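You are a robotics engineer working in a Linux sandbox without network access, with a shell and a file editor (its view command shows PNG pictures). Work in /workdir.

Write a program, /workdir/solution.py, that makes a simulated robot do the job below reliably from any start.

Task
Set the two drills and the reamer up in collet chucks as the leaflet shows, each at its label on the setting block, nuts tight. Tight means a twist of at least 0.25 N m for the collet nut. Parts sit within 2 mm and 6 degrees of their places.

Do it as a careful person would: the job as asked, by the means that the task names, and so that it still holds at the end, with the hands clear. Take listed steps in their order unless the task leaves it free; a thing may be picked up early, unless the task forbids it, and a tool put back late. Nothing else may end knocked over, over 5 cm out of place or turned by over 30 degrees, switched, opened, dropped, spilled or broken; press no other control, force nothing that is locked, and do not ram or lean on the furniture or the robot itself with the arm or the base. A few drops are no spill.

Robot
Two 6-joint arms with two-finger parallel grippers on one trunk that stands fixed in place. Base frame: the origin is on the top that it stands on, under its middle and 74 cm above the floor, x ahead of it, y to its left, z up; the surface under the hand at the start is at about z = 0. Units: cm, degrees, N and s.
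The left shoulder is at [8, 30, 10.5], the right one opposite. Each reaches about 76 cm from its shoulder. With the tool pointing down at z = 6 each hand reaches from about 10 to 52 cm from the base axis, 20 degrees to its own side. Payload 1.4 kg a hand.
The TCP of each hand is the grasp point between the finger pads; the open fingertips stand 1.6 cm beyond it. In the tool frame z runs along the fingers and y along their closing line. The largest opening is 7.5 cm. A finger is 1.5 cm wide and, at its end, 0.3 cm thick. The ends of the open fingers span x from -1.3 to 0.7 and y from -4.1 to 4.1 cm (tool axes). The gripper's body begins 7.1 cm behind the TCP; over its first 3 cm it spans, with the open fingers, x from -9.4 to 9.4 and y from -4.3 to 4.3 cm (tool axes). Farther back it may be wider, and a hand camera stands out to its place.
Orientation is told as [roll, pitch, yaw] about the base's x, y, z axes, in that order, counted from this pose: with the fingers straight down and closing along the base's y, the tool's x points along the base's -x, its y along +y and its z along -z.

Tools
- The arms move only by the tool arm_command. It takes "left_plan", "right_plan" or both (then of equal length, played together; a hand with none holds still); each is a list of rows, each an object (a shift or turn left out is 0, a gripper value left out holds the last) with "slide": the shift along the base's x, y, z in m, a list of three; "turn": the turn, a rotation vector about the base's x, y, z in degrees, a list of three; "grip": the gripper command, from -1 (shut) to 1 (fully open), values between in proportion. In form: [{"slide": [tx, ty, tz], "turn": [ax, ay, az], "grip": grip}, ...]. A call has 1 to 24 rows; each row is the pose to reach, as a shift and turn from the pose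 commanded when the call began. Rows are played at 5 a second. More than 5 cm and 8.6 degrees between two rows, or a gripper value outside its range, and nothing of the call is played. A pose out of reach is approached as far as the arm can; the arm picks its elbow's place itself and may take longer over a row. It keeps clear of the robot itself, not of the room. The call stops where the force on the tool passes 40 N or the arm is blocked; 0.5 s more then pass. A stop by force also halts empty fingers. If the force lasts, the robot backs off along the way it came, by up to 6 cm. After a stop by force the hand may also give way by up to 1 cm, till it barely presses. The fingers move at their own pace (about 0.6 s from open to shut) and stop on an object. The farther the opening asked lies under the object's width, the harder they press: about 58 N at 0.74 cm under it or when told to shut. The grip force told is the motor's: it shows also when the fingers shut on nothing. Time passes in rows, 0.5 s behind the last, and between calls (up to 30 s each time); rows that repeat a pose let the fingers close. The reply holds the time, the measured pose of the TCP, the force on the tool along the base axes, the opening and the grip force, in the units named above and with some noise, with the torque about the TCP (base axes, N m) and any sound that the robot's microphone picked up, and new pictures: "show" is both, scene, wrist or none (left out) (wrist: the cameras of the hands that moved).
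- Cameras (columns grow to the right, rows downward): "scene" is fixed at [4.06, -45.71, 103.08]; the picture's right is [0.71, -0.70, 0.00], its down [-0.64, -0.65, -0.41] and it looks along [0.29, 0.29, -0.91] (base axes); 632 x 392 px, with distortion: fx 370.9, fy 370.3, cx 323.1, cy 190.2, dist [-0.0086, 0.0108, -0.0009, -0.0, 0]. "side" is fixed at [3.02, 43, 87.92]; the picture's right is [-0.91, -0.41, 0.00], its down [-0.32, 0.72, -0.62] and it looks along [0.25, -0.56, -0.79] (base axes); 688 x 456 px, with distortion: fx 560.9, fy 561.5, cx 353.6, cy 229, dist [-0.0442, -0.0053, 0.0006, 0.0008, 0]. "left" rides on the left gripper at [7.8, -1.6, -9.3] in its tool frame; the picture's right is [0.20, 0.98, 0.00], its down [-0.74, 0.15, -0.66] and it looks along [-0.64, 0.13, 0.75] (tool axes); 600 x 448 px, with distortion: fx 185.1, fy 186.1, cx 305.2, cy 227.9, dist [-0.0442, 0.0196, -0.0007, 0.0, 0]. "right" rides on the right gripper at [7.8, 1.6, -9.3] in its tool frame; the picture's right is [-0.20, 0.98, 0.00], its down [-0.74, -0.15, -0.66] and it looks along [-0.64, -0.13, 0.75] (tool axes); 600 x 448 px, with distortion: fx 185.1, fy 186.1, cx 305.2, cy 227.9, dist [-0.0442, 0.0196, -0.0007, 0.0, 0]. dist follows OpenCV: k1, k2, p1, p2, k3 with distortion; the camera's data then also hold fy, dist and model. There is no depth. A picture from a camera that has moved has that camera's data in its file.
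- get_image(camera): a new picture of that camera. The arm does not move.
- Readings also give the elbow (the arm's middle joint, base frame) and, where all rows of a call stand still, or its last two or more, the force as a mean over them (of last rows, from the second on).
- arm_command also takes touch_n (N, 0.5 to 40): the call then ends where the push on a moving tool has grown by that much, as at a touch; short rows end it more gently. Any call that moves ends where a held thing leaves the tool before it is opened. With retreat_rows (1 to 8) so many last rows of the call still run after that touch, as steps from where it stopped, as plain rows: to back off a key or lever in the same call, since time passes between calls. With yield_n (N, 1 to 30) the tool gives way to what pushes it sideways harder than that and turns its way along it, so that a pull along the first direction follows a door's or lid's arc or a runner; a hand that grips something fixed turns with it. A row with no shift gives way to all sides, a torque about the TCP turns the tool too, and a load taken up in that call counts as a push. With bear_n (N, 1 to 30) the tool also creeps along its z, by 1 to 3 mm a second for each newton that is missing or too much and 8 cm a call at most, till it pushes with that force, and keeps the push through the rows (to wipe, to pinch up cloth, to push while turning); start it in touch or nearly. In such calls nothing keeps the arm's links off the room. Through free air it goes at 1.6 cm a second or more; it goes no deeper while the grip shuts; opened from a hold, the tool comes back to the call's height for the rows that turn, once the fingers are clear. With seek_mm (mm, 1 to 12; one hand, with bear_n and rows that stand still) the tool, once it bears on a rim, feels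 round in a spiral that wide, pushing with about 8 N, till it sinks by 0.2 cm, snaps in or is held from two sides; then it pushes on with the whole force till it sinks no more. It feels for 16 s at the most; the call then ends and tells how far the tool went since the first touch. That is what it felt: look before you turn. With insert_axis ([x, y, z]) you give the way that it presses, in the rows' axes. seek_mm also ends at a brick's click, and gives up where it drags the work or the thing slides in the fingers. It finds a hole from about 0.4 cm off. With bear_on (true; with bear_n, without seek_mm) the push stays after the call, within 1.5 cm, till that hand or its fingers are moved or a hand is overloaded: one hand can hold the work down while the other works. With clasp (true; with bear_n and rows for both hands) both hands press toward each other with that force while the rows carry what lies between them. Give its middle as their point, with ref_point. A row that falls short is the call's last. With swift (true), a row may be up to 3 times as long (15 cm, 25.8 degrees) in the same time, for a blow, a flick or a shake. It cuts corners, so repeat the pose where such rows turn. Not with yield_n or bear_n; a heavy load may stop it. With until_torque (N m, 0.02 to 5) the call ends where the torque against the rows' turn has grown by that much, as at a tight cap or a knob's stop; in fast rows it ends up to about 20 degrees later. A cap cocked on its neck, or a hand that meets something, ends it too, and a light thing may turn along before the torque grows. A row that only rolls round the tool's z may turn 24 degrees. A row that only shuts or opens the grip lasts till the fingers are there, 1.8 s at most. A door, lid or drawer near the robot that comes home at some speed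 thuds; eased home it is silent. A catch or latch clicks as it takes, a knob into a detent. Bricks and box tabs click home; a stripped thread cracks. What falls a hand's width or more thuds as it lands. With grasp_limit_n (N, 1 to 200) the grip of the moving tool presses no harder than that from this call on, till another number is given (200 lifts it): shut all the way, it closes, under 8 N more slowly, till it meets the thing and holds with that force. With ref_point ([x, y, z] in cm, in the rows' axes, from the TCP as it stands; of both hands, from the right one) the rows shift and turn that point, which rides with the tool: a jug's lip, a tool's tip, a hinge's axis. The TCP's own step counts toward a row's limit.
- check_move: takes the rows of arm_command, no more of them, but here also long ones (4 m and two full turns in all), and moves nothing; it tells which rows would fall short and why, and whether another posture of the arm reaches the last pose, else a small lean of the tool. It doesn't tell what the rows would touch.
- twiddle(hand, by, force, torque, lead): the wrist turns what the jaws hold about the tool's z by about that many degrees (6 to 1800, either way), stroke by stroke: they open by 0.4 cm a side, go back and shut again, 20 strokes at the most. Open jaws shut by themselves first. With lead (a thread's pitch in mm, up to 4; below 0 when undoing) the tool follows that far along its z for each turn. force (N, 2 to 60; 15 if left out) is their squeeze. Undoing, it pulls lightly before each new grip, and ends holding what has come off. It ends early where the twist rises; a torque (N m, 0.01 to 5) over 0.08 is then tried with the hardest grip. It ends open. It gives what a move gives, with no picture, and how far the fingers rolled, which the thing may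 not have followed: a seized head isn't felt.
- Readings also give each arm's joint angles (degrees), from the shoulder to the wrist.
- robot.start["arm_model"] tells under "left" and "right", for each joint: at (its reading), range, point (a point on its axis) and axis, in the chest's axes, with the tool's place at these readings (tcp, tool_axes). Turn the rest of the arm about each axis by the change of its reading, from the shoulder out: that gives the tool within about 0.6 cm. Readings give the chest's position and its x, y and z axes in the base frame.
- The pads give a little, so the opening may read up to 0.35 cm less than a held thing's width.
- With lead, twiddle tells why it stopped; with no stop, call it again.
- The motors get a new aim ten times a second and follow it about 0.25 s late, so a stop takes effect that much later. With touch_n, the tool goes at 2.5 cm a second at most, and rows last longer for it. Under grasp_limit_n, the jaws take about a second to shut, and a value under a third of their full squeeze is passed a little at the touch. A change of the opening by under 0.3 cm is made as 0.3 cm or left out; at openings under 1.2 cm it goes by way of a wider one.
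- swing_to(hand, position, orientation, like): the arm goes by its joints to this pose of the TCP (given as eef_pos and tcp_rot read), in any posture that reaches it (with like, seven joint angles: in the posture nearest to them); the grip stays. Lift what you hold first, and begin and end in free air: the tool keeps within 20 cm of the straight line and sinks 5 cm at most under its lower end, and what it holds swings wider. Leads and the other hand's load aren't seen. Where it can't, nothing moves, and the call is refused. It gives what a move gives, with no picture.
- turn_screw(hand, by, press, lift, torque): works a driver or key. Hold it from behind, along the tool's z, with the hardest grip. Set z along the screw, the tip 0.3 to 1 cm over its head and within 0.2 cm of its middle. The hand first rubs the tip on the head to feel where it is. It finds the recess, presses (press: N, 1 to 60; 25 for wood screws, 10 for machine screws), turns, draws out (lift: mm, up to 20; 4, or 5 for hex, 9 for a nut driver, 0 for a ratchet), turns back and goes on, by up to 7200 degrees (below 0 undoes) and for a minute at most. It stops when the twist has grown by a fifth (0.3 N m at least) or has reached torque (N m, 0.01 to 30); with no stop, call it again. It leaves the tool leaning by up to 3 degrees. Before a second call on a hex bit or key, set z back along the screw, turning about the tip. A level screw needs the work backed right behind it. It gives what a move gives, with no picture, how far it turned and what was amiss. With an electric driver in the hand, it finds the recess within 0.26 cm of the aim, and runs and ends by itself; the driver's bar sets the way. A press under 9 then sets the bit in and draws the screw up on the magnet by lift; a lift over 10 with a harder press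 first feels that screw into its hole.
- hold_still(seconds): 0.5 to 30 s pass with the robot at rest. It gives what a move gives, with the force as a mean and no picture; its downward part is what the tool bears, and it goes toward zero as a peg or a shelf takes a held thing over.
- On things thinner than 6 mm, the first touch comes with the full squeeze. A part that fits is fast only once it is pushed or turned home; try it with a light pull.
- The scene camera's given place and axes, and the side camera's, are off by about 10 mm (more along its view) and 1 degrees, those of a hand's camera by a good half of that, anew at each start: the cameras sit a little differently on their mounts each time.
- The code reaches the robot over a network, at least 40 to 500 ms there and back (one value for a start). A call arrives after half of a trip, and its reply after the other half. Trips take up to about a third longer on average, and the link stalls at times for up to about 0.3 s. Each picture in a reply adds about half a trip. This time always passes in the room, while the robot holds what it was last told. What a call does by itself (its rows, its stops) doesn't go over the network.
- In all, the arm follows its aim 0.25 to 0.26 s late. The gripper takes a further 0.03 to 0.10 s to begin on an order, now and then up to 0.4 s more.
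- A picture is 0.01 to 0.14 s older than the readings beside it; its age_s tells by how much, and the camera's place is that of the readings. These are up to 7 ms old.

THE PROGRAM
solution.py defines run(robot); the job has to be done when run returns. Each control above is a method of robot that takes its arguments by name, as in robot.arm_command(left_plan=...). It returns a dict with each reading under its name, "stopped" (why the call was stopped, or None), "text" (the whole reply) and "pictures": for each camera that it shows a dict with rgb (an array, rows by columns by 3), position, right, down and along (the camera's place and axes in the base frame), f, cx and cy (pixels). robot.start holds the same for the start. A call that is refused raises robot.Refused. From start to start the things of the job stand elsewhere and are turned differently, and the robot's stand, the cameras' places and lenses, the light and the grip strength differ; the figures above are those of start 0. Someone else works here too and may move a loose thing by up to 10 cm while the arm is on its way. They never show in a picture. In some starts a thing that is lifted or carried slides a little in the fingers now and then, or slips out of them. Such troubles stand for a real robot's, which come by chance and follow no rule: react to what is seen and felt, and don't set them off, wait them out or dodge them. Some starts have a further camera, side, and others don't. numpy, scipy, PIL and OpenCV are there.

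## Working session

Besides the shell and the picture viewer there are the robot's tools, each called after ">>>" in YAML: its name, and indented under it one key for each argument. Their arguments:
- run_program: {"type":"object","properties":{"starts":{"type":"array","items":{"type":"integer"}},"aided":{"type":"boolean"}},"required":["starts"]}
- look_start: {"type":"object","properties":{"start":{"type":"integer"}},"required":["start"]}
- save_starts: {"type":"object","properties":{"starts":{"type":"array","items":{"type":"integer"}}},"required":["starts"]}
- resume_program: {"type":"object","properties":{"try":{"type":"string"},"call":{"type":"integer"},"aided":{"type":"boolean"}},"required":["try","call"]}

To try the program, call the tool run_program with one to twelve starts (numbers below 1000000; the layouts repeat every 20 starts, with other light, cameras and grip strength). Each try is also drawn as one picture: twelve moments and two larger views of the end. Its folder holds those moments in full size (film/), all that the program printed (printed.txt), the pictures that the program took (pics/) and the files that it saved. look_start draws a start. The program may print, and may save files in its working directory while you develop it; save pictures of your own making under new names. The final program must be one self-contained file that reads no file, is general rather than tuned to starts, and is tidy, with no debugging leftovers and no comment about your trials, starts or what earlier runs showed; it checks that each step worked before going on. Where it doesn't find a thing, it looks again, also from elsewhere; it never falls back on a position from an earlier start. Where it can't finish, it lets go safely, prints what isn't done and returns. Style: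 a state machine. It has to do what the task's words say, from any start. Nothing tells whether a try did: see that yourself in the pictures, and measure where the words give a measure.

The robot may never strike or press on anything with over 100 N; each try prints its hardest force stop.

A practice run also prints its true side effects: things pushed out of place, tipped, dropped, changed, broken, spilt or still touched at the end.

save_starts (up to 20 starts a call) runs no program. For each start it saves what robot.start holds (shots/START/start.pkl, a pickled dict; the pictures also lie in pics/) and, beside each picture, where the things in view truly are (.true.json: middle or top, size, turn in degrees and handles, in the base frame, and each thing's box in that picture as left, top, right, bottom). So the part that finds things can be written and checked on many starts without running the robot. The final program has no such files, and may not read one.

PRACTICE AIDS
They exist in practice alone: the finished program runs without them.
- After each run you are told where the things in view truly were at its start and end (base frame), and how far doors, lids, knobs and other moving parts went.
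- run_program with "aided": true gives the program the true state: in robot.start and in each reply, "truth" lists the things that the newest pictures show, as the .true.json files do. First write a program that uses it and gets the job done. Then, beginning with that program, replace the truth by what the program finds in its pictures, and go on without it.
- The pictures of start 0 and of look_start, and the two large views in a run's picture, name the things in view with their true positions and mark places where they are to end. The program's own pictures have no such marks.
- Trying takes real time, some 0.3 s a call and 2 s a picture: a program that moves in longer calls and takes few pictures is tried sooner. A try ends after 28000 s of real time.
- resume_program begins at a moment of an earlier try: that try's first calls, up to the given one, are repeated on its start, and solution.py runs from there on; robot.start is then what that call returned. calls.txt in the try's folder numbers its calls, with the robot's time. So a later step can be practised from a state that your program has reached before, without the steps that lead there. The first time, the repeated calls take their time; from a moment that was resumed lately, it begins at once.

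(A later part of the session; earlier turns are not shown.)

```bash
cd /workdir; cat src/80_plans.py src/45_search.py
```

```text
# ---------------------------------------------------------------- choosing how to take and place a part

PITCHES = (8, 15, 25, 35, 45, 53, 60, 75, 90, 105, 118, 128, 140, 155, 170,
           -15, -35, -50, -60, -75, -90, -110, -130, -142, -155)
STAND_OFF, LEAST_GAP, TIGHT_GAP, TIGHT_PLAY = 5.5, 0.3, 0.08, 0.9
STROKE_OPENING, STROKE_STAND_OFF = NUT_HOLD.width + 1.2, 2.5


@cache
def adjusted(shape, hold, pitch, hand):
    """A hold, moved along the part until the fingers miss the rest of it; None if they never do."""
    for rise in (0, 0.3, 0.6, 0.9):
        moved = replace(hold, height=hold.height + rise)
        clouds = [moved.grasp(azimuth, pitch).local(shape.cloud) for azimuth in (0, 45, 90)]
        if hand.gaps(np.vstack(clouds), hold.width + (0.9 if hold.width < 4.3 else 1.3)).min() > 0.28:
            return moved
    return None


def grasps(shape, hold, pose, hand):
    """The grasps that come from above, each no deeper than what the part rests on allows."""
    first = bearing(-pose.R[2]) if abs(pose.axis[2]) < 0.95 else 0
    tips, floor = hand.extremes(hold.opening)[0], max((pose @ shape.corners)[:, 2].min(), 0)
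    for azimuth, pitch in itertools.product(first + np.arange(0, 360, 15), (90, -90) if hold.roll else PITCHES):
        tool = pose @ hold.grasp(azimuth, pitch)
        if tool.axis[2] < -0.45 and abs(tool.R[2, 1]) < 0.55:
            depth = round(hold.depth + max(floor + 0.15 - (tool @ tips)[:, 2].min(), 0) / -tool.axis[2], 1)
            fitted = depth < 1.55 and adjusted(shape, replace(hold, depth=depth), pitch, hand)
            if fitted:
                yield fitted, azimuth, pitch


def strain(arm, tools):
    """A cost for how near some tool poses bring an arm to its limits."""
    postures = [arm.linkage.joints_for(tool) for tool in tools]
    least = min(map(slack, postures))
    if least < 2.5:
        return np.inf
    return 3 / least + 0.5 * (postures[0][5] / 100) ** 2 + 0.5 * ((postures[0][4] - 90) / 50) ** 2


def crowding(room, tools, width, least=LEAST_GAP):
    """A cost for how near some tool poses bring an arm to other things and to its own foot."""
    postures = [room.arm.linkage.joints_for(tool) for tool in tools]
    gap = min(room.gap(q, width) for q in postures)
    if gap < least:
        return np.inf
    return max(0.7 / gap - 0.35, 0) + 6 * max(2.2 - min(room.own_gaps(q, width)[0] for q in postures), 0)


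def cheapest(options):
    """Of (first cost, functions for further costs, item), the least total cost and its item."""
    best = np.inf, None
    for cost, further, item in sorted(options, key=lambda option: option[0]):
        for each in further:
            cost += each() if cost < best[0] else 0
        if cost < best[0]:
            best = cost, item
    return best


@dataclass
class Transfer:
    """One arm takes a part with a grasp and sets it down in a seat."""
    arm: Arm
    part: Part
    hold: Hold
    grasp: Pose
    seat: Seat
    planned: Pose
    spin: float = 0.0

    def taking(self):
        """The grasp follows the part's place and axis, but not its spin."""
        pose = self.part.pose
        return Pose(pose.p, turning(self.planned.axis, pose.axis) @ self.planned.R) @ self.grasp

    def placing(self, lift):
        return self.seat.pose(self.spin, lift) @ self.part.placement.inverse

    @property
    def above(self):
        return self.seat.misfit(self.part)[1]

    @property
    def droops(self):
        """Whether the part's weight may swing it between the pads."""
        return self.part.shape is CHUCK and self.planned.axis[2] < 0.9

    @property
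    def outdated(self):
        """Whether the part lies otherwise than planned for; the spin of a lying one is too unsure to count."""
        pose = self.part.pose
        distance, degrees = self.planned.gap(pose)
        return distance > 1 or (degrees if pose.axis[2] > 0.9 else angle(pose.axis, self.planned.axis)) > 8


class Planner:
    """Chooses arms, grasps, resting places and viewpoints, shunning the tool poses that have failed."""

    def __init__(self, chart):
        self.chart, self.cell = chart, chart.cell
        self.shunned = []

    def shun(self, tool):
        return sum(2 * np.exp(-norm(np.divide(tool.gap(other), (4, 25))) ** 2) for other in self.shunned)

    def effort(self, arm, tools):
        cost = strain(arm, tools)
        return cost + self.shun(tools[0]) if cost < np.inf else cost

    def lift_for(self, kind, pose):
        """How far a part has to rise to be free of its hole and of the bench."""
        if any(norm(berth.place - pose.p) < 1 for berth in self.chart.berths(kind)):
            return 5.2 if kind is CHUCK_KIND else 4.2
        return 2.5

    def takings(self, part, pose, holds, least_gap=LEAST_GAP):
        """Ways to take a part: a first cost, a function for the cost of crowding, the arm, the hold and its angles."""
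        lift, options = self.lift_for(part.kind, pose), []
        for arm in self.cell.arms:
            room = Room(arm, [part], alone=True)
            for hold, azimuth, pitch in (each for basic in holds for each in grasps(part.shape, basic, pose, arm.hand.shape)):
                tool = pose @ hold.grasp(azimuth, pitch)
                tools = [tool, backed(tool, 2.5), backed(tool, STAND_OFF), tool.shifted(Z * lift)]
                cost = self.effort(arm, tools) + abs(tool.R[2, 1]) * (pose.axis[2] < 0.9) + 2 * (hold.play == TIGHT_PLAY)
                cost += abs(hold.height - part.shape.centre[2]) / 4
                if cost < np.inf:
                    options.append((cost, cache(partial(crowding, room, tools, hold.opening, least_gap)), arm, hold, azimuth, pitch))
        return options

    def placing(self, room, seat, grasp, hold, least_gap=LEAST_GAP):
        """The least cost of setting down a part that is grasped so, and the spin for it."""
        options = []
        for spin in seat.spins:
            low, high = (seat.pose(spin, lift) @ grasp for lift in (0, seat.entry + 1.5))
            tools = [low, high, backed(low, 3.5)]
            cost = self.effort(room.arm, tools) if low.axis[2] < 0.1 else np.inf
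            options.append((cost, [partial(crowding, room, tools, hold.opening, least_gap)], spin))
        return cheapest(options)

    def room_at(self, arm, part, seat):
        return Room(arm, [part, *self.chart.stack(seat.station)], alone=True)

    def direct(self, part, pose, seat, takings):
        """The least cost of bringing a part from a pose to a seat in one go, and the way to do it."""
        rooms, options = {arm: self.room_at(arm, part, seat) for arm in self.cell.arms}, []

        @cache
        def placing(arm, hold, azimuth, pitch):
            return self.placing(rooms[arm], seat, hold.grasp(azimuth, pitch), hold)[0]

        for cost, crowded, arm, hold, azimuth, pitch in takings:
            grasp = hold.grasp(azimuth, pitch)
            slant = abs(pitch - 10) if seat.carrier else angle(pose.R @ grasp.axis, -Z)
            further = crowded, partial(placing, arm, hold, azimuth if len(seat.spins) < 3 else 0, pitch)
            options.append((cost + min(slant / 35, slant / 100 + 0.9) ** 2, further[::-1 if seat.carrier else 1],
                            Transfer(arm, part, hold, grasp, seat, pose)))
        return cheapest(options)

    def free_spots(self, part, near):
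        """Some free spots in the middle of the bench, the roomiest and nearest first."""
        spots = grid((18, 44), (-50, 26), 4)
        free = np.minimum(Room(self.cell.right, [part], alone=True).tree.query(spots + 2 * Z)[0], 11)
        order = np.argsort(np.linalg.norm(spots - near, axis=1) / 8 - free)
        chosen = []
        for spot in spots[order][free[order] > 6.5]:
            if len(chosen) < 6 and all(norm(spot - other) > 9 for other in chosen):
                chosen.append(spot)
        return chosen

    def rests(self, part, leans):
        """Seats on the bench: upright, then lying, let go with the upper end raised by each of the leans."""
        shape = part.shape
        spots = self.free_spots(part, (part.centre + self.chart.block.centre) / 2)
        lying = next(rest.pose.R for rest in RESTS[shape] if abs(rest.pose.axis[2]) < 0.5)

        def resting(spot, heading, lean):
            R = about(Z, heading) @ about(X, -lean) @ lying
            return Pose(spot - (R @ shape.centre) * (1, 1, 0) - Z * (shape.corners @ R[2]).min(), R)

        if shape is NUT or shape in COLLETS:
            yield from (Seat(Pose(spot), settled=Pose(spot)) for spot in spots)
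        for lean, spot, heading in itertools.product(leans, spots, range(0, 360, 45)):
            yield Seat(resting(spot, heading, lean), settled=resting(spot, heading, 0))

    def onward(self, part, pose, seats):
        """The cheapest move from a pose into one of the seats; the earlier ones are preferred."""
        best, takings = (np.inf, None), self.takings(part, pose, part.kind.holds[:1])
        for rank, seat in enumerate(self.chart.vacant(seats, part)):
            extra = 1.2 * rank + 1.5 * (seat.station is None)
            if extra < best[0]:
                cost, transfer = self.direct(part, pose, seat, takings)
                best = min(best, (cost + extra, transfer), key=lambda option: option[0])
        return best

    def relay(self, part):
        """A first leg to a rest on the bench from which the part can be brought further."""
        holds = [*part.kind.holds, *(replace(hold, play=TIGHT_PLAY) for hold in part.kind.holds)]
        takings = self.takings(part, part.pose, holds, TIGHT_GAP)
        seats = self.chart.perches(part.kind) or self.chart.seats(part.kind)
        inverted, best = part.pose.axis[2] < -0.7, (np.inf, None)
        for rest in self.rests(part, (0, -12, -24) if inverted else (0,)):
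            first, transfer = self.direct(part, part.pose, rest, takings)
            if first < best[0]:
                second = self.onward(part, rest.settled, seats)[0] + rest.pose().gap(rest.settled)[1] / 20
                best = min(best, (first + second, transfer), key=lambda option: option[0])
                if best[0] < 7 or second < 4:
                    break
        return best[1]

    def transfer(self, kind):
        """The next move toward setting in a part of this kind, or None. Fallen ones go first."""
        seats = self.chart.seats(kind) + self.chart.perches(kind)
        parts = [part for part in self.chart.loose if part.kind is kind]
        parts.sort(key=lambda part: apart(part.centre, self.chart.block.centre))
        fallen = [part for part in parts if part.pose.axis[2] < 0.9 or part.pose.p[2] > 1.2]
        for group in [[part] for part in fallen] + [[part for part in parts if part not in fallen]]:
            options = (self.onward(part, part.pose, seats) for part in group)
            transfer = min(options, key=lambda option: option[0], default=(0, None))[1]
            if transfer:
                return transfer
        return next(filter(None, map(self.relay, parts)), None)

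    def destination(self, move, giving_up):
        """The move, with a seat and a spin for the part as it now lies in the fingers: as planned, or any other."""
        part, chart = move.part, self.chart
        others = chart.vacant(chart.seats(part.kind) + chart.perches(part.kind), part) if move.seat.carrier else []
        for seat in itertools.chain([] if giving_up else [move.seat, *others], self.rests(part, (0, 15, 30, 45, 60, 90))):
            room = self.room_at(move.arm, part, seat)
            room.load = None
            finer = replace(seat, spins=range(0, 360, 5)) if seat.spins == Seat.spins else seat
            spin = self.placing(room, finer, part.placement.inverse, move.hold, TIGHT_GAP)[1]
            if spin is not None:
                return replace(move, seat=seat, spin=spin)
        return None

    def stroke(self, nut):
        """The arm, the pitch and the first and last azimuth of the widest stroke for turning a nut."""
        options, centre = [], Pose(nut.pose.p)
        for arm in self.cell.arms:
            room = Room(arm, self.chart.stack(nut.station), alone=True)
            azimuths = bearing(nut.centre - foot(arm.side)) + np.arange(-100, 101, 10)
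            for pitch in (0, 8, 15, 25, 35, 45):
                span = []
                for azimuth in azimuths:
                    tools = [centre.shifted(Z * lift) @ NUT_HOLD.grasp(azimuth, pitch) for lift in (0.3, -0.7)]
                    free = strain(arm, tools) < 1.6 and crowding(room, tools, STROKE_OPENING) < 0.6
                    span = span[-15:] + [azimuth] if free else []
                    if len(span) > 3:
                        middle = centre @ NUT_HOLD.grasp(np.mean(span), pitch)
                        cost = pitch / 6 - len(span) + 2 * self.effort(arm, [backed(middle, STROKE_STAND_OFF)])
                        options.append((cost, (), (arm, pitch, span[-1], span[0])))
        return cheapest(options)[1]

    def vantage(self, point, distance, eyes):
        """An arm and a tool pose from which to see a point, unlike the earlier eyes if that can be."""
        around = point + ring(1.2, 0.5, 6)[:, :3]
        options = []

        def covered(eye):
            return 6 * self.cell.behind_things(eye, around).mean()

        for arm in self.cell.arms:
            room = Room(arm, alone=True)
            for azimuth, pitch, more in itertools.product(range(0, 360, 20), (0, 15, 30, 45, 60), (0, 4, 10, 20)):
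                tool = Pose(point) @ Hold(0, distance + more, 0).grasp(azimuth, pitch)
                eye = tool @ arm.camera.placement.p
                alike = sum(max(1 - angle(eye - point, other - point) / 45, 0) for other in eyes)
                cost = self.effort(arm, [tool]) + 3 * alike + pitch / 40 + more / 8 if tool.p[2] > 11.5 else np.inf
                options.append((cost, [partial(covered, eye), partial(crowding, room, [tool], 7.5)], (arm, tool)))
        return cheapest(options)[1]

    def outpost(self, move):
        """A tool pose from which the idle hand sees a part over its seat, across the view of the hand that holds it."""
        holder, arm, seat = move.arm, move.arm.other, move.seat
        point = seat.pose(0, seat.entry + 1).p
        upright, sight = point + np.outer((-0.5, 0.5, 1.5, 2.5), Z), bearing(holder.camera.pose.p - point)
        room, own, options = Room(arm), [move.part, *self.chart.stack(seat.station)], []
        others = [part.centre - point for part in self.chart.parts if part.station is not None and part not in own]

        def covered(eye):
            in_line = any(abs(cross(unit(eye - point), other)[2]) < 2.2 for other in others)
            return 1.5 * in_line + 6 * (self.cell.behind_things(eye, upright, own) | holder.hides(eye, upright)).mean()

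        def in_the_way(tool):
            gap = min(room.hand_gap(tool.shifted(way * 6), 7.5) for way in (Z, holder.pose.axis))
            return 0 if gap > 1 else np.inf

        for azimuth, pitch, distance in itertools.product(range(0, 360, 15), (35, 45, 55, 62), (11, 14, 18, 24)):
            tool = Pose(point) @ Hold(0, distance, 0).grasp(azimuth, pitch)
            eye = tool @ arm.camera.placement.p
            cost = self.effort(arm, [tool]) + 5 * np.cos((bearing(eye - point) - sight) * DEG) ** 2
            further = partial(covered, eye), partial(crowding, room, [tool], 7.5, 2), partial(in_the_way, tool)
            options.append((cost + distance / 8 - pitch / 60 + 1, further, tool))
        return cheapest(options)[1]


# ---------------------------------------------------------------- searching pictures for things

@dataclass
class Rest:
    """A way of lying on the bench, and a spot on the thing that gives it away."""
    pose: Pose
    yaws: range
    anchor: np.ndarray
    tint: int
    spot: float
    most: int


ON_SIDE = about(X, 90)
RESTS = {BLOCK: [Rest(Pose(), range(0, 360, 4), vec(-3.02, -3.94, BLOCK_TOP), BLUE, 0.35, 30)],
         CHUCK_STAND: [Rest(Pose(), range(0, 180, 9), vec(0, 0, 4.6), LIGHT, 2.8, 500)],
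         TOOL_STAND: [Rest(Pose(), range(0, 360, 12), vec(0, 0, 2.5), LIGHT, 4.0, 400)],
         LEAFLET: [Rest(Pose(), range(-150, -20, 6), vec(0, -8.2, 3), LIGHT, 1.0, 900)],
         NUT: [Rest(Pose(), range(1), vec(0, 0, 2.4), DARK, 1.4, 1000),
               Rest(Pose(2.03 * Z, ON_SIDE), range(0, 360, 30), vec(0, 0, 1.2), DARK, 0.9, 300),
               Rest(Pose(NUT_HEIGHT * Z, about(X, 180)), range(1), vec(0, 0, 0), DARK, 1.7, 300)],
         CHUCK: [Rest(Pose(0.3 * Z), range(0, 180, 60), vec(0, 0, 5), DARK, 1.9, 500),
                 Rest(Pose(2.3 * Z, ON_SIDE), range(0, 360, 24), vec(0, 0, 4.8), DARK, 1.0, 400),
                 Rest(Pose(0.85 * Z, about(X, 70)), range(0, 360, 24), vec(0, 0, 4.8), DARK, 1.0, 150),
                 Rest(Pose(9 * Z, about(X, 180)), range(0, 180, 60), vec(0, 0, 4), DARK, 1.7, 200)]}
RESTS.update({collet: [Rest(Pose(0.1 * Z), range(1), vec(0, 0, 3.5), colour, 0.8, 200),
                       Rest(Pose(0.87 * Z, about(X, 81.5)), range(0, 360, 20), vec(0, 0, 3.0), colour, 0.4, 60),
                       Rest(Pose(3.5 * Z, about(X, 180)), range(1), vec(0, 0, 2.9), colour, 1.0, 100)]
              for collet, colour in zip(COLLETS, COLOURS)})
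RESTS.update({tool: [Rest(Pose(radius * Z, ON_SIDE), range(0, 180, 6), vec(0, 0, 5), tint, 0.15, 400),
                     Rest(Pose(), range(1), vec(0, 0, 5), tint, 0.15, 400)]
              for tool, radius, tint in zip(TOOLS, TOOL_RADII, (YELLOW, DARK, SOLID))})
BOXES = (BLOCK, CHUCK_STAND, TOOL_STAND)


def at_rest(shape, pose):
    """Whether a shape lies or stands on the bare bench."""
    return abs((pose @ shape.corners)[:, 2].min()) < 0.3 and any(
        abs(pose.axis[2] - rest.pose.axis[2]) < 0.03 for rest in RESTS[shape])


class Sight:
    """A picture prepared for searching: known things and the arms tell nothing, plain boxes are background."""

    def __init__(self, cell, view, but=()):
        self.view, self.pose = view, view.camera.pose
        eye, ends = self.pose.p, view.ends()
        things = [thing for thing in cell.things if thing not in but]
        boxes = [thing for thing in things if thing.shape in BOXES]
        shares, masked = np.ones(len(ends)), cell.hidden(view.camera, ends, [*but, *boxes])
        for thing in things:
            for solid in thing.shape.solids if thing in boxes else ():
                shares = np.minimum(shares, solid.entry(thing.pose.local(eye), thing.pose.local(ends), 0))
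            for solid in thing.shape.marks:
                masked |= solid.hides(thing.pose.local(eye), thing.pose.local(ends), 0.1)
        on_box = view.spread(shares < 1, 3)
        maps = view.tint_maps(on_box)
        told = np.repeat(1 - view.spread(masked, 5)[None], len(maps), 0)
        told[:, [0, -1]] = told[:, :, [0, -1]] = 0
        maps[CLEAR] += on_box * (-maps[DARK] - maps[CLEAR])
        told[[SOLID, SHINY, LIGHT]] *= 1 - on_box
        heights = view.spread((1 - shares) * eye[2], 3)
        told[CLEAR] *= cv2.morphologyEx(heights, cv2.MORPH_GRADIENT, np.ones((3, 3))) < 0.02
        heights = np.broadcast_to(np.minimum(heights / 10, 1), told.shape)
        self.atlas = (np.stack([maps * told, told, heights], -1) * 127 + 127.5).astype(np.uint8)
        self.atlas = self.atlas.reshape(-1, *self.atlas.shape[2:])

    def shows(self, points):
        return self.view.frames(self.pose.local(points), -40)

    def pixels(self, places, offsets):
        points = self.pose.local(places).astype(np.float32)[:, None] + (offsets @ self.pose.R).astype(np.float32)
        return np.clip(self.view.pixels(points), 0, self.view.size - 1)

    def read(self, places, offsets, tints):
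        """Agreement with the tints, and how much is told, at the offsets from each place."""
        uv = self.pixels(places, offsets)
        uv[..., 1] += tints * self.view.size[1]
        values = sample(self.atlas, uv) / np.float32(127) - 1
        sharpness = np.minimum(self.view.focal[0] / np.linalg.norm(places - self.pose.p, axis=1) / 5, 1) ** 2
        in_front = np.maximum(places[:, 2:] + offsets[:, 2], 0) > values[..., 2] * 10 - 0.7
        return values[..., :2] * (sharpness[:, None] * in_front)[..., None]


def likeness(sights, shape, R, places):
    """From -1 to 1: how well the colours of a shape, turned by R, fit the pictures at each of the places."""
    tints = shape.skin[:, 6]
    shine = np.where(tints == SHINY, np.clip(2 * shape.skin[:, 3:6] @ R[2], 0, 1), 1)
    groups = np.c_[tints != CLEAR, tints == CLEAR, tints == RESTS[shape][0].tint] * shine[:, None]
    sums = np.zeros((len(places), 2, 3))
    for sight in sights:
        near = sight.shows(places + R @ shape.centre)
        if near.any():
            ways = (sight.pose.p - places[near]) @ R - shape.centre
            weight = shape.shown[(ways @ SIGHT_LINES.T).argmax(1)]
            values = sight.read(places[near], shape.skin[:, :3] @ R.T, tints) * weight[..., None]
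            sums[near] += values.transpose(0, 2, 1) @ groups / (weight @ groups + 0.1)[:, None]
    body, around, telltale = (sums[:, 0] / (sums[:, 1] + 0.25)).T
    return body - 0.4 * np.maximum(body - around, 0) - 0.6 * np.maximum(body - telltale, 0)


def crispness(sight, shape, R, places):
    """How well the outline of a shape, turned by R, lies on a picture's edges at each of some places close together."""
    middle = places.mean(0)[None]
    eye = (sight.pose.p - middle[0]) @ R
    edges = shape.outline(eye)
    edges = edges[~np.any([solid.hides(eye, edges[:, :3], -0.07) for solid in shape.solids], 0)]
    offsets = edges[:, :3] @ R.T
    along = (sight.pixels(middle, offsets + 0.1 * edges[:, 3:6] @ R.T) - sight.pixels(middle, offsets))[0]
    normals = along[:, ::-1] * (-1.8, 1.8) / (np.linalg.norm(along, axis=1, keepdims=True) + 1e-6)
    uv, image = sight.pixels(places, offsets), sight.view.blurred(1.2)
    step = contrast(sample(image, uv + normals) - sample(image, uv - normals), edges[:, 6:])
    told = sight.read(places, offsets, np.full(len(edges), CLEAR))[..., 1]
    return ((step / (step + 10) - 0.3) * told).sum(1) / (len(edges) + 1)


def agreement(sights, shape, R, places):
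    edges = np.mean([crispness(sight, shape, R, places) for sight in sights], 0)
    return 2 * edges + likeness(sights, shape, R, places) / 2


def fluting(cell, view, tool):
    """Evidence that a tool's flutes are at the end where they are believed to be: the shank looks as the middle."""
    pose, camera = tool.pose, view.camera
    across = unit(cross(Z, pose.local(camera.pose.p))) * tool.shape.corners[:, 0].max()
    along, aside = np.meshgrid(np.linspace(0, TOOL_LENGTH, 106), np.linspace(-0.75, 0.75, 7))
    points = pose @ (np.outer(along, Z) + np.outer(aside, across))
    seen = (view.frames(camera.pose.local(points)) & ~cell.hidden(camera, points, [tool])).reshape(7, -1).all(0)
    ends = np.flatnonzero((seen & seen[::-1])[10:31]) + 10
    if len(ends) < 8 or not seen[47:59].all():
        return 0.0
    strip = np.log(view.values(view.image, points).sum(-1) + 30).reshape(7, -1)
    grooves = np.diff(cv2.GaussianBlur(strip, (9, 1), 2), 2, axis=0)
    twists = strip - cv2.GaussianBlur(strip, (21, 1), 5)
    return sum(weight * np.log((np.abs(odd[:, -1 - ends]).mean() + 0.004) / (np.abs(odd[:, ends]).mean() + 0.004))
               for weight, odd in ((1, grooves - grooves[:, 47:59].mean(1, keepdims=True)), (0.5, twists)))


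def patches(sights, places, radius, tint):
    """From -1 to 1: how well a level ring at each of the places shows one tint."""
    sums = np.zeros((len(places), 2))
    for sight in sights:
        near = sight.shows(places)
        if near.any():
            sums[near] += sight.read(places[near], ring(radius, 0, 8)[:, :3], np.full(8, tint)).mean(1)
    return (sums[:, 0] - 0.1) / (sums[:, 1] + 0.1)


def polish(sights, shape, pose, turn):
    """Climb to the best place and heading nearby."""
    for scale in (0.6, 0.3, 0.15):
        shifts, best = grid((-1, 1), (-1, 1), 1) * scale, (-2, pose)
        for degrees in (0, -turn * scale, turn * scale) if turn else (0,):
            turned = pose.turned(about(Z, degrees), pose @ shape.centre)
            scores = likeness(sights, shape, turned.R, turned.p + shifts)
            if scores.max() > best[0]:
                best = scores.max(), turned.shifted(shifts[scores.argmax()])
        score, pose = best
    return score, pose


def search(sights, shape, places, count=1):
    """The likeliest poses of a shape resting at any of the places on the bench, with their scores."""
    found = []
    for rest in RESTS[shape]:
        anchors = places + Z * (rest.pose @ rest.anchor)[2]
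        scores = patches(sights, anchors, rest.spot, rest.tint)
        anchors, scores = anchors[scores > -0.8], scores[scores > -0.8]
        if not len(anchors):
            continue
        if shape.reach < 8:
            scores -= np.maximum(patches(sights, anchors, 4.5, rest.tint) + 0.3, 0)
        anchors = anchors[np.argsort(-scores)[:rest.most]]
        turns = [about(Z, yaw) @ rest.pose.R for yaw in rest.yaws]
        scores = np.array([likeness(sights, shape, R, anchors - R @ rest.anchor) for R in turns])
        best, scores = scores.argmax(0), scores.max(0)
        for _ in range(2 * count + 2):
            i = scores.argmax()
            if scores[i] < 0.05:
                break
            pose = Pose(anchors[i] - turns[best[i]] @ rest.anchor, turns[best[i]])
            found.append(polish(sights, shape, pose, rest.yaws.step if len(turns) > 1 else 0))
            scores[np.linalg.norm(anchors - anchors[i], axis=1) < 0.3 * shape.reach + 0.8] = -1
    chosen = []
    for score, pose in sorted(found, key=lambda item: -item[0]):
        if all(norm((pose @ shape.centre - other @ shape.centre)[:2]) > 3.9 for _, other in chosen):
            chosen.append((score, pose))
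    return chosen[:count]
```

```bash
cd /workdir; cat src/20_shapes.py | sed -n 1,356p
```

```text
# ---------------------------------------------------------------- what things look like
# An outline is a list of rows: a point, the direction of the edge there (the inside lies
# to its left), and how the colour changes outward (zeros: in any way).
# A skin is a list of rows: a point, the way it faces, and the tint expected there.

ANY = (0, 0, 0)
BRIGHTENS = (0.58, 0.58, 0.58)
DARKENS = (-0.58, -0.58, -0.58)
CLEAR, SOLID, SHINY, LIGHT, DARK, RED, BLUE, YELLOW = range(8)
FADES = {RED: (-0.5, 0.6, 0.6), BLUE: (0.8, 0.5, -0.3), YELLOW: (-0.45, -0.1, 0.89)}


def line(a, b, count, change=ANY, trim=0.08):
    a, b = np.array(a, float), np.array(b, float)
    shares = np.linspace(trim, 1 - trim, count)[:, None]
    return np.hstack([a + (b - a) * shares, np.tile(np.r_[unit(b - a), change], (count, 1))])


def ring(radius, z, count, change=ANY, centre=(0, 0), span=(0, 360)):
    a = (span[0] + (span[1] - span[0]) * (np.arange(count) + 0.5) / count) * DEG
    return np.c_[centre[0] + radius * np.cos(a), centre[1] + radius * np.sin(a), z + 0 * a,
                 -np.sin(a), np.cos(a), 0 * a, np.tile(change, (count, 1))]


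def polygon(corners, spacing, change=ANY, trim=0.08):
    corners = np.array(corners, float)
    return np.vstack([line(a, b, int(norm(b - a) / spacing) + 2, change, trim)
                      for a, b in zip(corners, np.roll(corners, -1, 0))])


def rectangle(xs, ys, z, spacing, change=ANY, trim=0.08):
    corners = [(xs[0], ys[0], z), (xs[1], ys[0], z), (xs[1], ys[1], z), (xs[0], ys[1], z)]
    return polygon(corners, spacing, change, trim)


def flanks(eye, r0, z0, r1, z1, count, change=ANY):
    """The two sides of a cone's silhouette."""
    cosine = (r0 + (r1 - r0) / (z1 - z0) * (eye[2] - z0)) / max(np.hypot(eye[0], eye[1]), 1e-6)
    if abs(cosine) > 0.95:
        return np.zeros((0, 9))
    sides = []
    for sign in (1, -1):
        a = np.arctan2(eye[1], eye[0]) + sign * np.arccos(cosine)
        ends = [(r * np.cos(a), r * np.sin(a), z) for r, z in ((r0, z0), (r1, z1))]
        sides.append(line(*ends[::sign], count, change, 0.12))
    return np.vstack(sides)


def face(rows, tint, facing=Z):
    """Skin at the points of an outline, all facing one way."""
    return np.c_[rows[:, :3], np.tile(np.r_[facing, tint], (len(rows), 1))]


def wall(rows, tint, rise=0):
    """Skin at the points of a level outline, facing outward and so many degrees upward."""
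    facing = np.cross(rows[:, 3:6], Z) * np.cos(rise * DEG) + Z * np.sin(rise * DEG)
    return np.c_[rows[:, :3], facing, np.full(len(rows), tint)]


def sphere(count):
    z, a = np.linspace(-1, 1, count), np.arange(count) * 2.39996
    return np.c_[np.sqrt(1 - z * z) * np.cos(a), np.sqrt(1 - z * z) * np.sin(a), z]


SIGHT_LINES = sphere(160)


class Shape:
    """Solids, skin, fixed edges, round flanks, rims and patterned places; z is the axis, the origin at the foot."""

    def __init__(self, solids, skin, edges, cones=(), rims=(), marks=(), round=False):
        self.solids, self.cones, self.marks, self.round = solids, cones, marks, round
        self.skin, self.edges = np.vstack(skin), np.vstack(edges)
        self.rims = np.vstack(rims) if rims else np.zeros((0, 9))
        self.corners = np.vstack([solid.corners for solid in solids])
        self.centre = (self.corners.min(0) + self.corners.max(0)) / 2
        self.reach = np.linalg.norm(self.corners - self.centre, axis=1).max()
        self.height = self.corners[:, 2].max()
        self.cloud = np.vstack([solid.cloud(np.interp(self.reach, (20, 25, 130), (0.6, 1.5, 2.5))) for solid in solids])
        self.shown = np.array([self.showing(way) for way in SIGHT_LINES], np.float32)

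    def showing(self, way):
        """How much each point of the skin counts when seen from one direction."""
        points, halo = self.skin[:, :3], self.skin[:, 6] == CLEAR
        ends = points - way * 50 * halo[:, None] + way * 0.45 * ~halo[:, None]
        covered = np.any([np.where(halo, solid.hides(way * 900, ends, 0.15), solid.hides(way * 900, ends, -0.1))
                          for solid in self.solids], 0)
        return ~covered * np.where(halo, 1, np.maximum(self.skin[:, 3:6] @ way, 0))

    def outline(self, eye):
        """Rims count only where they are silhouette: the side faces one way, the end the other."""
        outward = np.cross(self.rims[:, 3:6], Z)
        sight = eye - self.rims[:, :3]
        end_seen = sight[:, 2] * (self.rims[:, 2] - self.height / 2) > 0
        rims = self.rims[((outward * sight).sum(1) > 0) != end_seen].copy()
        rims[eye[2] < rims[:, 2], 3:6] *= -1
        return np.vstack([self.edges, rims] + [flanks(eye, *cone) for cone in self.cones])


SOCKET_PITCH, BLOCK_TOP = 8.5, 4.8
COLOURS = (RED, BLUE, YELLOW)
SHANK, CHUCK_LENGTH, COLLET_LENGTH, TOOL_LENGTH, NUT_HEIGHT = 4.0, 9.0, 3.5, 10.5, 2.5


class BlockShape(Shape):
    RAILS, RAIL_TOP = ((-2.92, -2.22), (2.22, 2.92)), 5.6

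    def __init__(self):
        xs, ys, z = (-13, 13), (-4.95, 3.35), BLOCK_TOP
        solids = [Solid.box(xs, ys, (0, z)), Solid.box((-16.2, 16.2), (-2.6, 1.6), (0, 1.2))]
        solids += [Solid.box((-12.8, 12.8), rail, (z, self.RAIL_TOP)) for rail in self.RAILS]
        skin = [face(line((-12, y, self.RAIL_TOP), (12, y, self.RAIL_TOP), 5), DARK) for y in (-2.55, 2.55)]
        skin += [face(line((-12, 0, z), (12, 0, z), 6, trim=0), LIGHT), wall(rectangle((-14, 14), (-6, 4.4), z, 5), CLEAR, 45)]
        edges = [rectangle(xs, ys, z, 1.0)]
        for k, colour in enumerate(COLOURS):
            x, y = (k - 1) * SOCKET_PITCH - 3.02, -3.94
            skin.append(face(ring(0.3, z, 8, centre=(x, y)), colour))
            edges.append(ring(1.02, z, 14, centre=((k - 1) * SOCKET_PITCH, 0)))
            edges.append(rectangle((x - 0.75, x + 0.75), (y - 0.82, y + 0.82), z, 0.6, FADES[colour], 0.2))
        bolts = [Solid.box((x - 1, x + 1), (-1.5, 0.5), (1.1, 1.2)) for x in (-14.6, 14.6)]
        super().__init__(solids, skin, edges, marks=[*solids[2:], *bolts, Solid.box(xs, (-4.95, -2.9), (z - 0.1, z))])

    def outline(self, eye):
        rails = []
        for front, back in self.RAILS:
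            low = BLOCK_TOP if eye[1] < front else self.RAIL_TOP
            high = BLOCK_TOP if eye[1] > back else self.RAIL_TOP
            rails += [line((-12.8, front, low), (12.8, front, low), 22, BRIGHTENS, 0.03),
                      line((12.8, back, high), (-12.8, back, high), 22, BRIGHTENS, 0.03)]
        return np.vstack([self.edges] + rails)


class ChuckShape(Shape):
    FLANGE_TOP = 5.5

    def __init__(self):
        half = np.arcsin(2.1 / 2.5) / DEG
        x, top = 2.5 * np.cos(half * DEG), self.FLANGE_TOP
        arcs = ((-half, half), (180 - half, 180 + half))
        self.flange = np.array([about(Z, a) @ X * 2.5 for arc in arcs for a in np.linspace(*arc, 7)])
        solids = [Solid.cone(0.9, 0, 0.9, SHANK), Solid([*self.flange + Z * SHANK, *self.flange + Z * top]),
                  Solid.cone(1.6, top, 1.56, CHUCK_LENGTH)]
        skin = [wall(ring(1.5, 6.6, 10), SOLID), wall(ring(1.5, 8.3, 14), LIGHT), wall(ring(2.05, 4.8, 20), DARK),
                face(ring(1.95, 5.4, 14), DARK), face(ring(1.7, SHANK, 10), DARK, -Z), face(ring(1.35, 9, 8), SOLID),
                wall(ring(0.7, 0.7, 8), SHINY), wall(ring(0.7, 2.2, 8), SHINY)]
        skin += [wall(ring(*where, 10), CLEAR, rise) for *where, rise in
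                 ((1.6, 2.4, 0), (1.0, -0.6, -60), (3.0, 3.9, 0), (3.0, 5.7, 0), (2.2, 7.7, 0), (1.8, 9.6, 45))]
        rims = [ring(2.5, z, 11, BRIGHTENS, span=arc) for z in (SHANK, top) for arc in arcs] + [ring(0.87, 0, 14)]
        rims += [line((s * x, s * 2.1, z), (-s * x, s * 2.1, z), 5, BRIGHTENS) for z in (SHANK, top) for s in (1, -1)]
        edges = [ring(1.53, CHUCK_LENGTH, 22), ring(1.24, CHUCK_LENGTH, 22, BRIGHTENS), ring(1.58, top, 16)]
        super().__init__(solids, skin, edges, [(1.6, top, 1.58, CHUCK_LENGTH, 8), (0.9, 0, 0.9, SHANK, 6)], rims)

    def outline(self, eye):
        """The flange's sides lie at the corners that stand out farthest."""
        sights, sides = self.flange - eye * (1, 1, 0), []
        aside = np.cross(eye, sights)[:, 2] / np.linalg.norm(sights, axis=1)
        for corner, sign in ((aside.argmax(), 1), (aside.argmin(), -1)) if np.hypot(*eye[:2]) > 4 else ():
            ends = self.flange[corner] + np.outer((SHANK, self.FLANGE_TOP), Z)
            sides.append(line(*ends[::sign], 5, BRIGHTENS, 0.15))
        return np.vstack([super().outline(eye), *sides])


def collet_shape(bore, colour):
    solids = [Solid.cone(0.87, 0, 1.23, 2.5),
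              Solid([*Solid.cone(1.23, 2.5, 1.26, 3.2).corners, *Solid.cone(1.26, 3.2, 1.12, COLLET_LENGTH).corners])]
    skin = [wall(ring((bore + 1.25) / 2, 3.45, 16), colour, 70), wall(ring(1.22, 2.85, 8), colour),
            wall(ring(0.85, 1.2, 10), SHINY), face(ring((bore + 0.95) / 2, 0, 12), LIGHT, -Z),
            wall(ring(1.6, 1.5, 10), CLEAR), wall(ring(1.6, 3.8, 12), CLEAR, 45)]
    fades = np.array(FADES[colour])
    edges = [ring(bore + 0.17, COLLET_LENGTH, 14, -fades), ring(1.12, COLLET_LENGTH, 22, fades),
             ring(1.26, 3.2, 22, -fades), ring(1.23, 2.48, 22, fades),
             ring(0.87, 0, 18), ring(bore + 0.02, 0, 12, DARKENS)]
    return Shape(solids, skin, edges, [(0.87, 0, 1.21, 2.4, 4)], round=True)


def tool_shape(radius, tint):
    skin = [wall(ring(radius / 2, z, 6), tint) for z in np.arange(0.5, TOOL_LENGTH)]
    skin += [wall(ring(radius + 0.6, z, 8), CLEAR) for z in (1, 3, 5, 7, 9)]
    skin += [wall(ring(0.2, z, 3), CLEAR, rise) for z, rise in ((-0.6, -90), (TOOL_LENGTH + 0.6, 90))]
    return Shape([Solid.cone(radius, 0, radius, TOOL_LENGTH - 0.2, 8)], skin, [np.zeros((0, 9))],
                 [(radius, 0, radius, 5.5, 12), (radius, 5.5, radius, 10, 8)],
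                 [ring(radius, 0, 12), ring(radius * 0.9, TOOL_LENGTH - 0.2, 12)], round=True)


def nut_shape():
    skin = [face(ring(1.5, 2.4, 14), DARK), face(ring(0.9, 2.4, 6), DARK), wall(ring(1.9, 1.2, 14), DARK),
            wall(ring(2.5, 2.7, 14), CLEAR, 45), wall(ring(2.5, -0.2, 14), CLEAR, -45), wall(ring(2.6, 1.2, 14), CLEAR)]
    skin.append(face(ring(1.8, 0, 14), DARK, -Z))
    edges = [ring(0.84, NUT_HEIGHT, 14), ring(1.6, 0, 26, DARKENS)]
    body = Solid([*Solid.cone(2.03, 0, 2.03, 2.35).corners, *Solid.cone(2.03, 2.35, 1.85, NUT_HEIGHT).corners[16:]])
    return Shape([body], skin, edges,
                 [(2.02, 0, 2.02, 2.35, 5, BRIGHTENS)], [ring(2.02, 0, 30, BRIGHTENS), ring(2.02, 2.35, 30)], round=True)


def box_halo(xs, ys, top):
    xs, ys = np.add(xs, (-0.8, 0.8)), np.add(ys, (-0.8, 0.8))
    return np.vstack([wall(rectangle(xs, ys, top + 0.5, 3), CLEAR, 45), wall(rectangle(xs, ys, -0.3, 3), CLEAR, -45)])


CHUCK_HOLES = [vec(x, 0, 0.6) for x in (-7.74, 0, 7.74)]
COLLET_HOLES = [vec(x, -3, 0.45) for x in (-6.2, 0, 6.2)]
TOOL_HOLES = [vec(x, 3, 0.4) for x in (-6.2, 0, 6.2)]


def chuck_stand_shape():
    xs, ys, top = (-11, 11), (-3.5, 3.5), 4.6
    skin = [face(rectangle((-10.2, 10.2), (-2.7, 2.7), top, 2), LIGHT), box_halo(xs, ys, top),
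            wall(rectangle(xs, ys, 1, 4), SOLID)]
    edges = [rectangle(xs, ys, top, 1.0), rectangle(xs, ys, 0, 1.5)]
    edges += [ring(1.06, top, 12, BRIGHTENS, hole) for hole in CHUCK_HOLES]
    return Shape([Solid.box(xs, ys, (0, top))], skin, edges)


def tool_stand_shape():
    xs, high, low = (-9.5, 9.5), 3.4, 1.53
    skin = [face(rectangle((-8.7, 8.7), (0.8, 4.7), high, 2.5), LIGHT), face(rectangle((-8.7, 8.7), (-4.8, -1.2), low, 2.5), LIGHT),
            box_halo(xs, (-5.5, 5.5), 2.5)]
    edges = [rectangle(xs, (0, 5.5), high, 1.2), rectangle(xs, (-5.5, 0), low, 1.2)]
    edges += [ring(1.08, low, 12, BRIGHTENS, hole) for hole in COLLET_HOLES]
    return Shape([Solid.box(xs, (0, 5.5), (0, high)), Solid.box(xs, (-5.5, 5.5), (0, low))], skin, edges)


def leaflet_shape():
    sheet = np.array([(-21, -9.65, 0), (21, -9.65, 0), (21, 3.6, 26.5), (-21, 3.6, 26.5)])
    inner = sheet.mean(0) + (sheet - sheet.mean(0)) * 0.92
    skin = [face(polygon(inner, 4), LIGHT, unit(vec(0, -2, 1))), wall(line((-21, -11, 0), (21, -11, 0), 14), CLEAR, -45)]
    skin += [wall(line((x, -9 if x > 0 else -5, 1), (x, -5 if x > 0 else -9, 1), 4), CLEAR) for x in (-22.3, 22.3)]
    corners = np.array([*sheet, (-21, 9.65, 0), (21, 9.65, 0)])
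    return Shape([Solid(corners)], skin, [polygon(sheet, 1.5)], marks=[Solid(corners * 1.07)])


def robot_stand_shape():
    solids = [Solid.cone(5, 0, 4.6, 12), Solid([*Solid.cone(3.5, 10, 3.5, 11).corners, *Solid.cone(3.5, 69, 3.5, 70).corners - 20 * X])]
    for side in SIDES.values():
        solids += [Solid(Solid.box((-4, 4), (-10.2, 10.2), (0, 1)).corners + foot(side)),
                   Solid(Solid.cone(4.6, 0, 4.6, 8).corners + foot(side))]
    return obstacle(solids)


def obstacle(solids):
    return Shape(solids, [np.zeros((0, 7))], [np.zeros((0, 9))])


ROBOT_STAND, WALL = robot_stand_shape(), obstacle([Solid.box((-130, 130), (0, 0.5), (0, 50))])
BLOCK, CHUCK, NUT = BlockShape(), ChuckShape(), nut_shape()
CHUCK_STAND, TOOL_STAND, LEAFLET = chuck_stand_shape(), tool_stand_shape(), leaflet_shape()
TOOL_RADII = (0.6, 0.4, 0.5)
COLLETS = [collet_shape(radius, colour) for radius, colour in zip(TOOL_RADII, COLOURS)]
TOOLS = [tool_shape(radius, tint) for radius, tint in zip(TOOL_RADII, (YELLOW, DARK, LIGHT))]


@dataclass(frozen=True)
class Hold:
    """How the pads take a part."""
    height: float      # where on its axis
    depth: float       # how far beyond the TCP that is
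    width: float       # the opening there
    roll: float = 0.0  # a right angle for closing along the axis
    play: float = 2.1  # how much wider the fingers come

    @property
    def opening(self):
        return self.width + self.play

    def fits(self, width):
        return abs(width - self.width) < 0.2 + 0.08 * self.width

    def grasp(self, azimuth, pitch):
        """The tool's pose in the part's frame, leaning from its axis toward the azimuth."""
        R = about(Z, azimuth) @ about(Y, -pitch) @ about(Z, self.roll) @ DOWN
        return Pose(Z * self.height - R[:, 2] * self.depth, R)


@dataclass(eq=False)
class Kind:
    """A kind of part: how it is held, and how it sits in a chuck."""
    name: str
    shape: Shape
    holds: tuple       # the first is the one for setting it in
    seat: float        # the height of its foot above the chuck's foot
    entry: float       # how far above its seat it meets what it goes into
    least: float       # the likeness from which a picture from afar is taken to show it
    sure: float        # the rating from which close pictures are


NUT_HOLD = Hold(1.5, 0.8, 4.05)
CHUCK_HOLDS = Hold(7.6, 0.35, 3.18), Hold(4.75, 0.2, 4.6), Hold(2.2, 0.3, 1.75)
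COLLET_HOLDS = Hold(3.1, 0.8, 2.45), Hold(2.3, 0.8, 2.42), Hold(COLLET_LENGTH / 2, 0.8, COLLET_LENGTH, 90)
CHUCK_KIND = Kind('chuck', CHUCK, CHUCK_HOLDS, 0.0, SHANK, 0.5, 0.76)
NUT_KIND = Kind('nut', NUT, (NUT_HOLD, Hold(NUT_HEIGHT / 2, 1.5, NUT_HEIGHT, 90)), 8.56, 7.6, 0.55, 0.72)
COLLET_KINDS = [Kind(size + ' collet', shape, COLLET_HOLDS, 6.65, 2.35, 0.38, 0.54)
                for size, shape in zip(('large', 'small', 'medium'), COLLETS)]
TOOL_KINDS = [Kind(name, shape, tuple(Hold(height, 0.0, 2 * radius - 0.12) for height in (6.8, 4.0, 9.3, 1.2)),
                   5.65, 4.5, 0.3, 0.92)
              for name, shape, radius in zip(('spot drill', 'twist drill', 'reamer'), TOOLS, TOOL_RADII)]
STEPS = ([CHUCK_KIND] * 3, COLLET_KINDS, TOOL_KINDS, [NUT_KIND] * 3)


class HandShape:
    """The gripper in the tool frame; the left one mirrors the right."""
    # Finger (-1 or 1), the ends of a silhouette edge, points on it, least opening that shows it.
    EDGES = ((-1, (0.77, -2.0, -4.64), (0.77, -0.68, -1.47), 10, 0),
             (-1, (0.75, -0.54, -0.72), (0.76, -0.21, 1.08), 5, 0),
             (-1, (0.63, -2.29, -6.51), (0.65, -2.27, -5.1), 5, 0),
             (-1, (-1.15, -0.01, 0.71), (-4.85, -0.23, -3.4), 10, 3),
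             (-1, (0.61, -0.07, 1.42), (0.5, -0.05, 1.48), 2, 3),
             (1, (0.74, 0.19, 1.08), (0.73, 0.52, -0.73), 5, 0),
             (1, (0.75, 0.67, -1.48), (0.77, 2.39, -5.66), 12, 0),
             (1, (-6.05, 0.22, -4.68), (-1.1, -0.1, 0.71), 10, 6),
             (1, (0.6, -0.05, 1.42), (0.7, 0.1, 1.35), 2, 3),
             (1, (0.0, 2.29, -6.27), (-3.0, 2.32, -6.25), 6, 6))
    TIP = Solid([(0.75, 0, 1.55), (0.75, 0.2, 1.55), (-0.4, 0, 1.55), (-0.4, 0.2, 1.55),
                 (0.75, 0, -1.1), (0.75, 0.6, -1.1), (-2.8, 0, -1.1), (-2.8, 0.6, -1.1)])
    ROOT = Solid([(0.75, 0, -1.1), (0.75, 0.6, -1.1), (-2.8, 0, -1.1), (-2.8, 0.6, -1.1),
                  (0.75, 2.4, -5.3), (-6.6, 2.4, -5.3), (-6.6, 0, -5.3),
                  (0.75, 0, -7.2), (0.75, 2.4, -7.2), (-8, 0, -7.2), (-8, 2.4, -7.2)])
    BODY = (Solid.box((-9.5, 0.8), (-4.4, 4.4), (-10.2, -6.3)), Solid.box((-7.5, -1.3), (-3.1, 3.1), (-20, -10)))

    BALLS = np.array([(0, 0, -2), (-4, 0, -7), (6, 0, -9.3)])

    def __init__(self, side):
        self.mirror = vec(1, -side, 1)
        self.camera = Solid([*Solid.box((5.9, 9.8), (-0.3, 3.5), (-11.6, -7.5)).corners * self.mirror,
                             *Solid.box((0, 1), (-1, 1), (-13, -9)).corners])
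        self.width = 7.5
        self.solids = ()

    def outline(self, eye):
        rows = []
        for finger, a, b, count, least in self.EDGES:
            if self.width >= least:
                ends = (np.array([b, a]) + finger * self.width / 2 * Y) * self.mirror
                rows.append(line(*ends[::int(self.mirror[1])], count, BRIGHTENS, 0))
        return np.vstack(rows)

    def extremes(self, width):
        """The corners of the fingertips, and those of all the rest."""
        tips, roots = (np.vstack([(solid.corners + width / 2 * Y) * (1, sign, 1) for sign in (1, -1)])
                       for solid in (self.TIP, self.ROOT))
        return tips, np.vstack([roots, self.camera.corners, *(solid.corners for solid in self.BODY)])

    def gaps(self, points, width):
        """How far points given in the tool frame are from the gripper."""
        folded = np.c_[points[:, 0], np.abs(points[:, 1]) - width / 2, points[:, 2]]
        return np.min([solid.distance(folded) for solid in (self.TIP, self.ROOT)] +
                      [solid.distance(points) for solid in (*self.BODY, self.camera)], 0)

    def hides(self, eye, points, grow):
        hidden = np.any([solid.hides(eye, points, grow) for solid in self.BODY], 0)
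        for finger in (1, -1):
            flip, shift = vec(1, finger, 1), self.width / 2 * Y
            for solid in (self.TIP, self.ROOT):
                hidden |= solid.hides(eye * flip - shift, points * flip - shift, grow)
        return hidden
```

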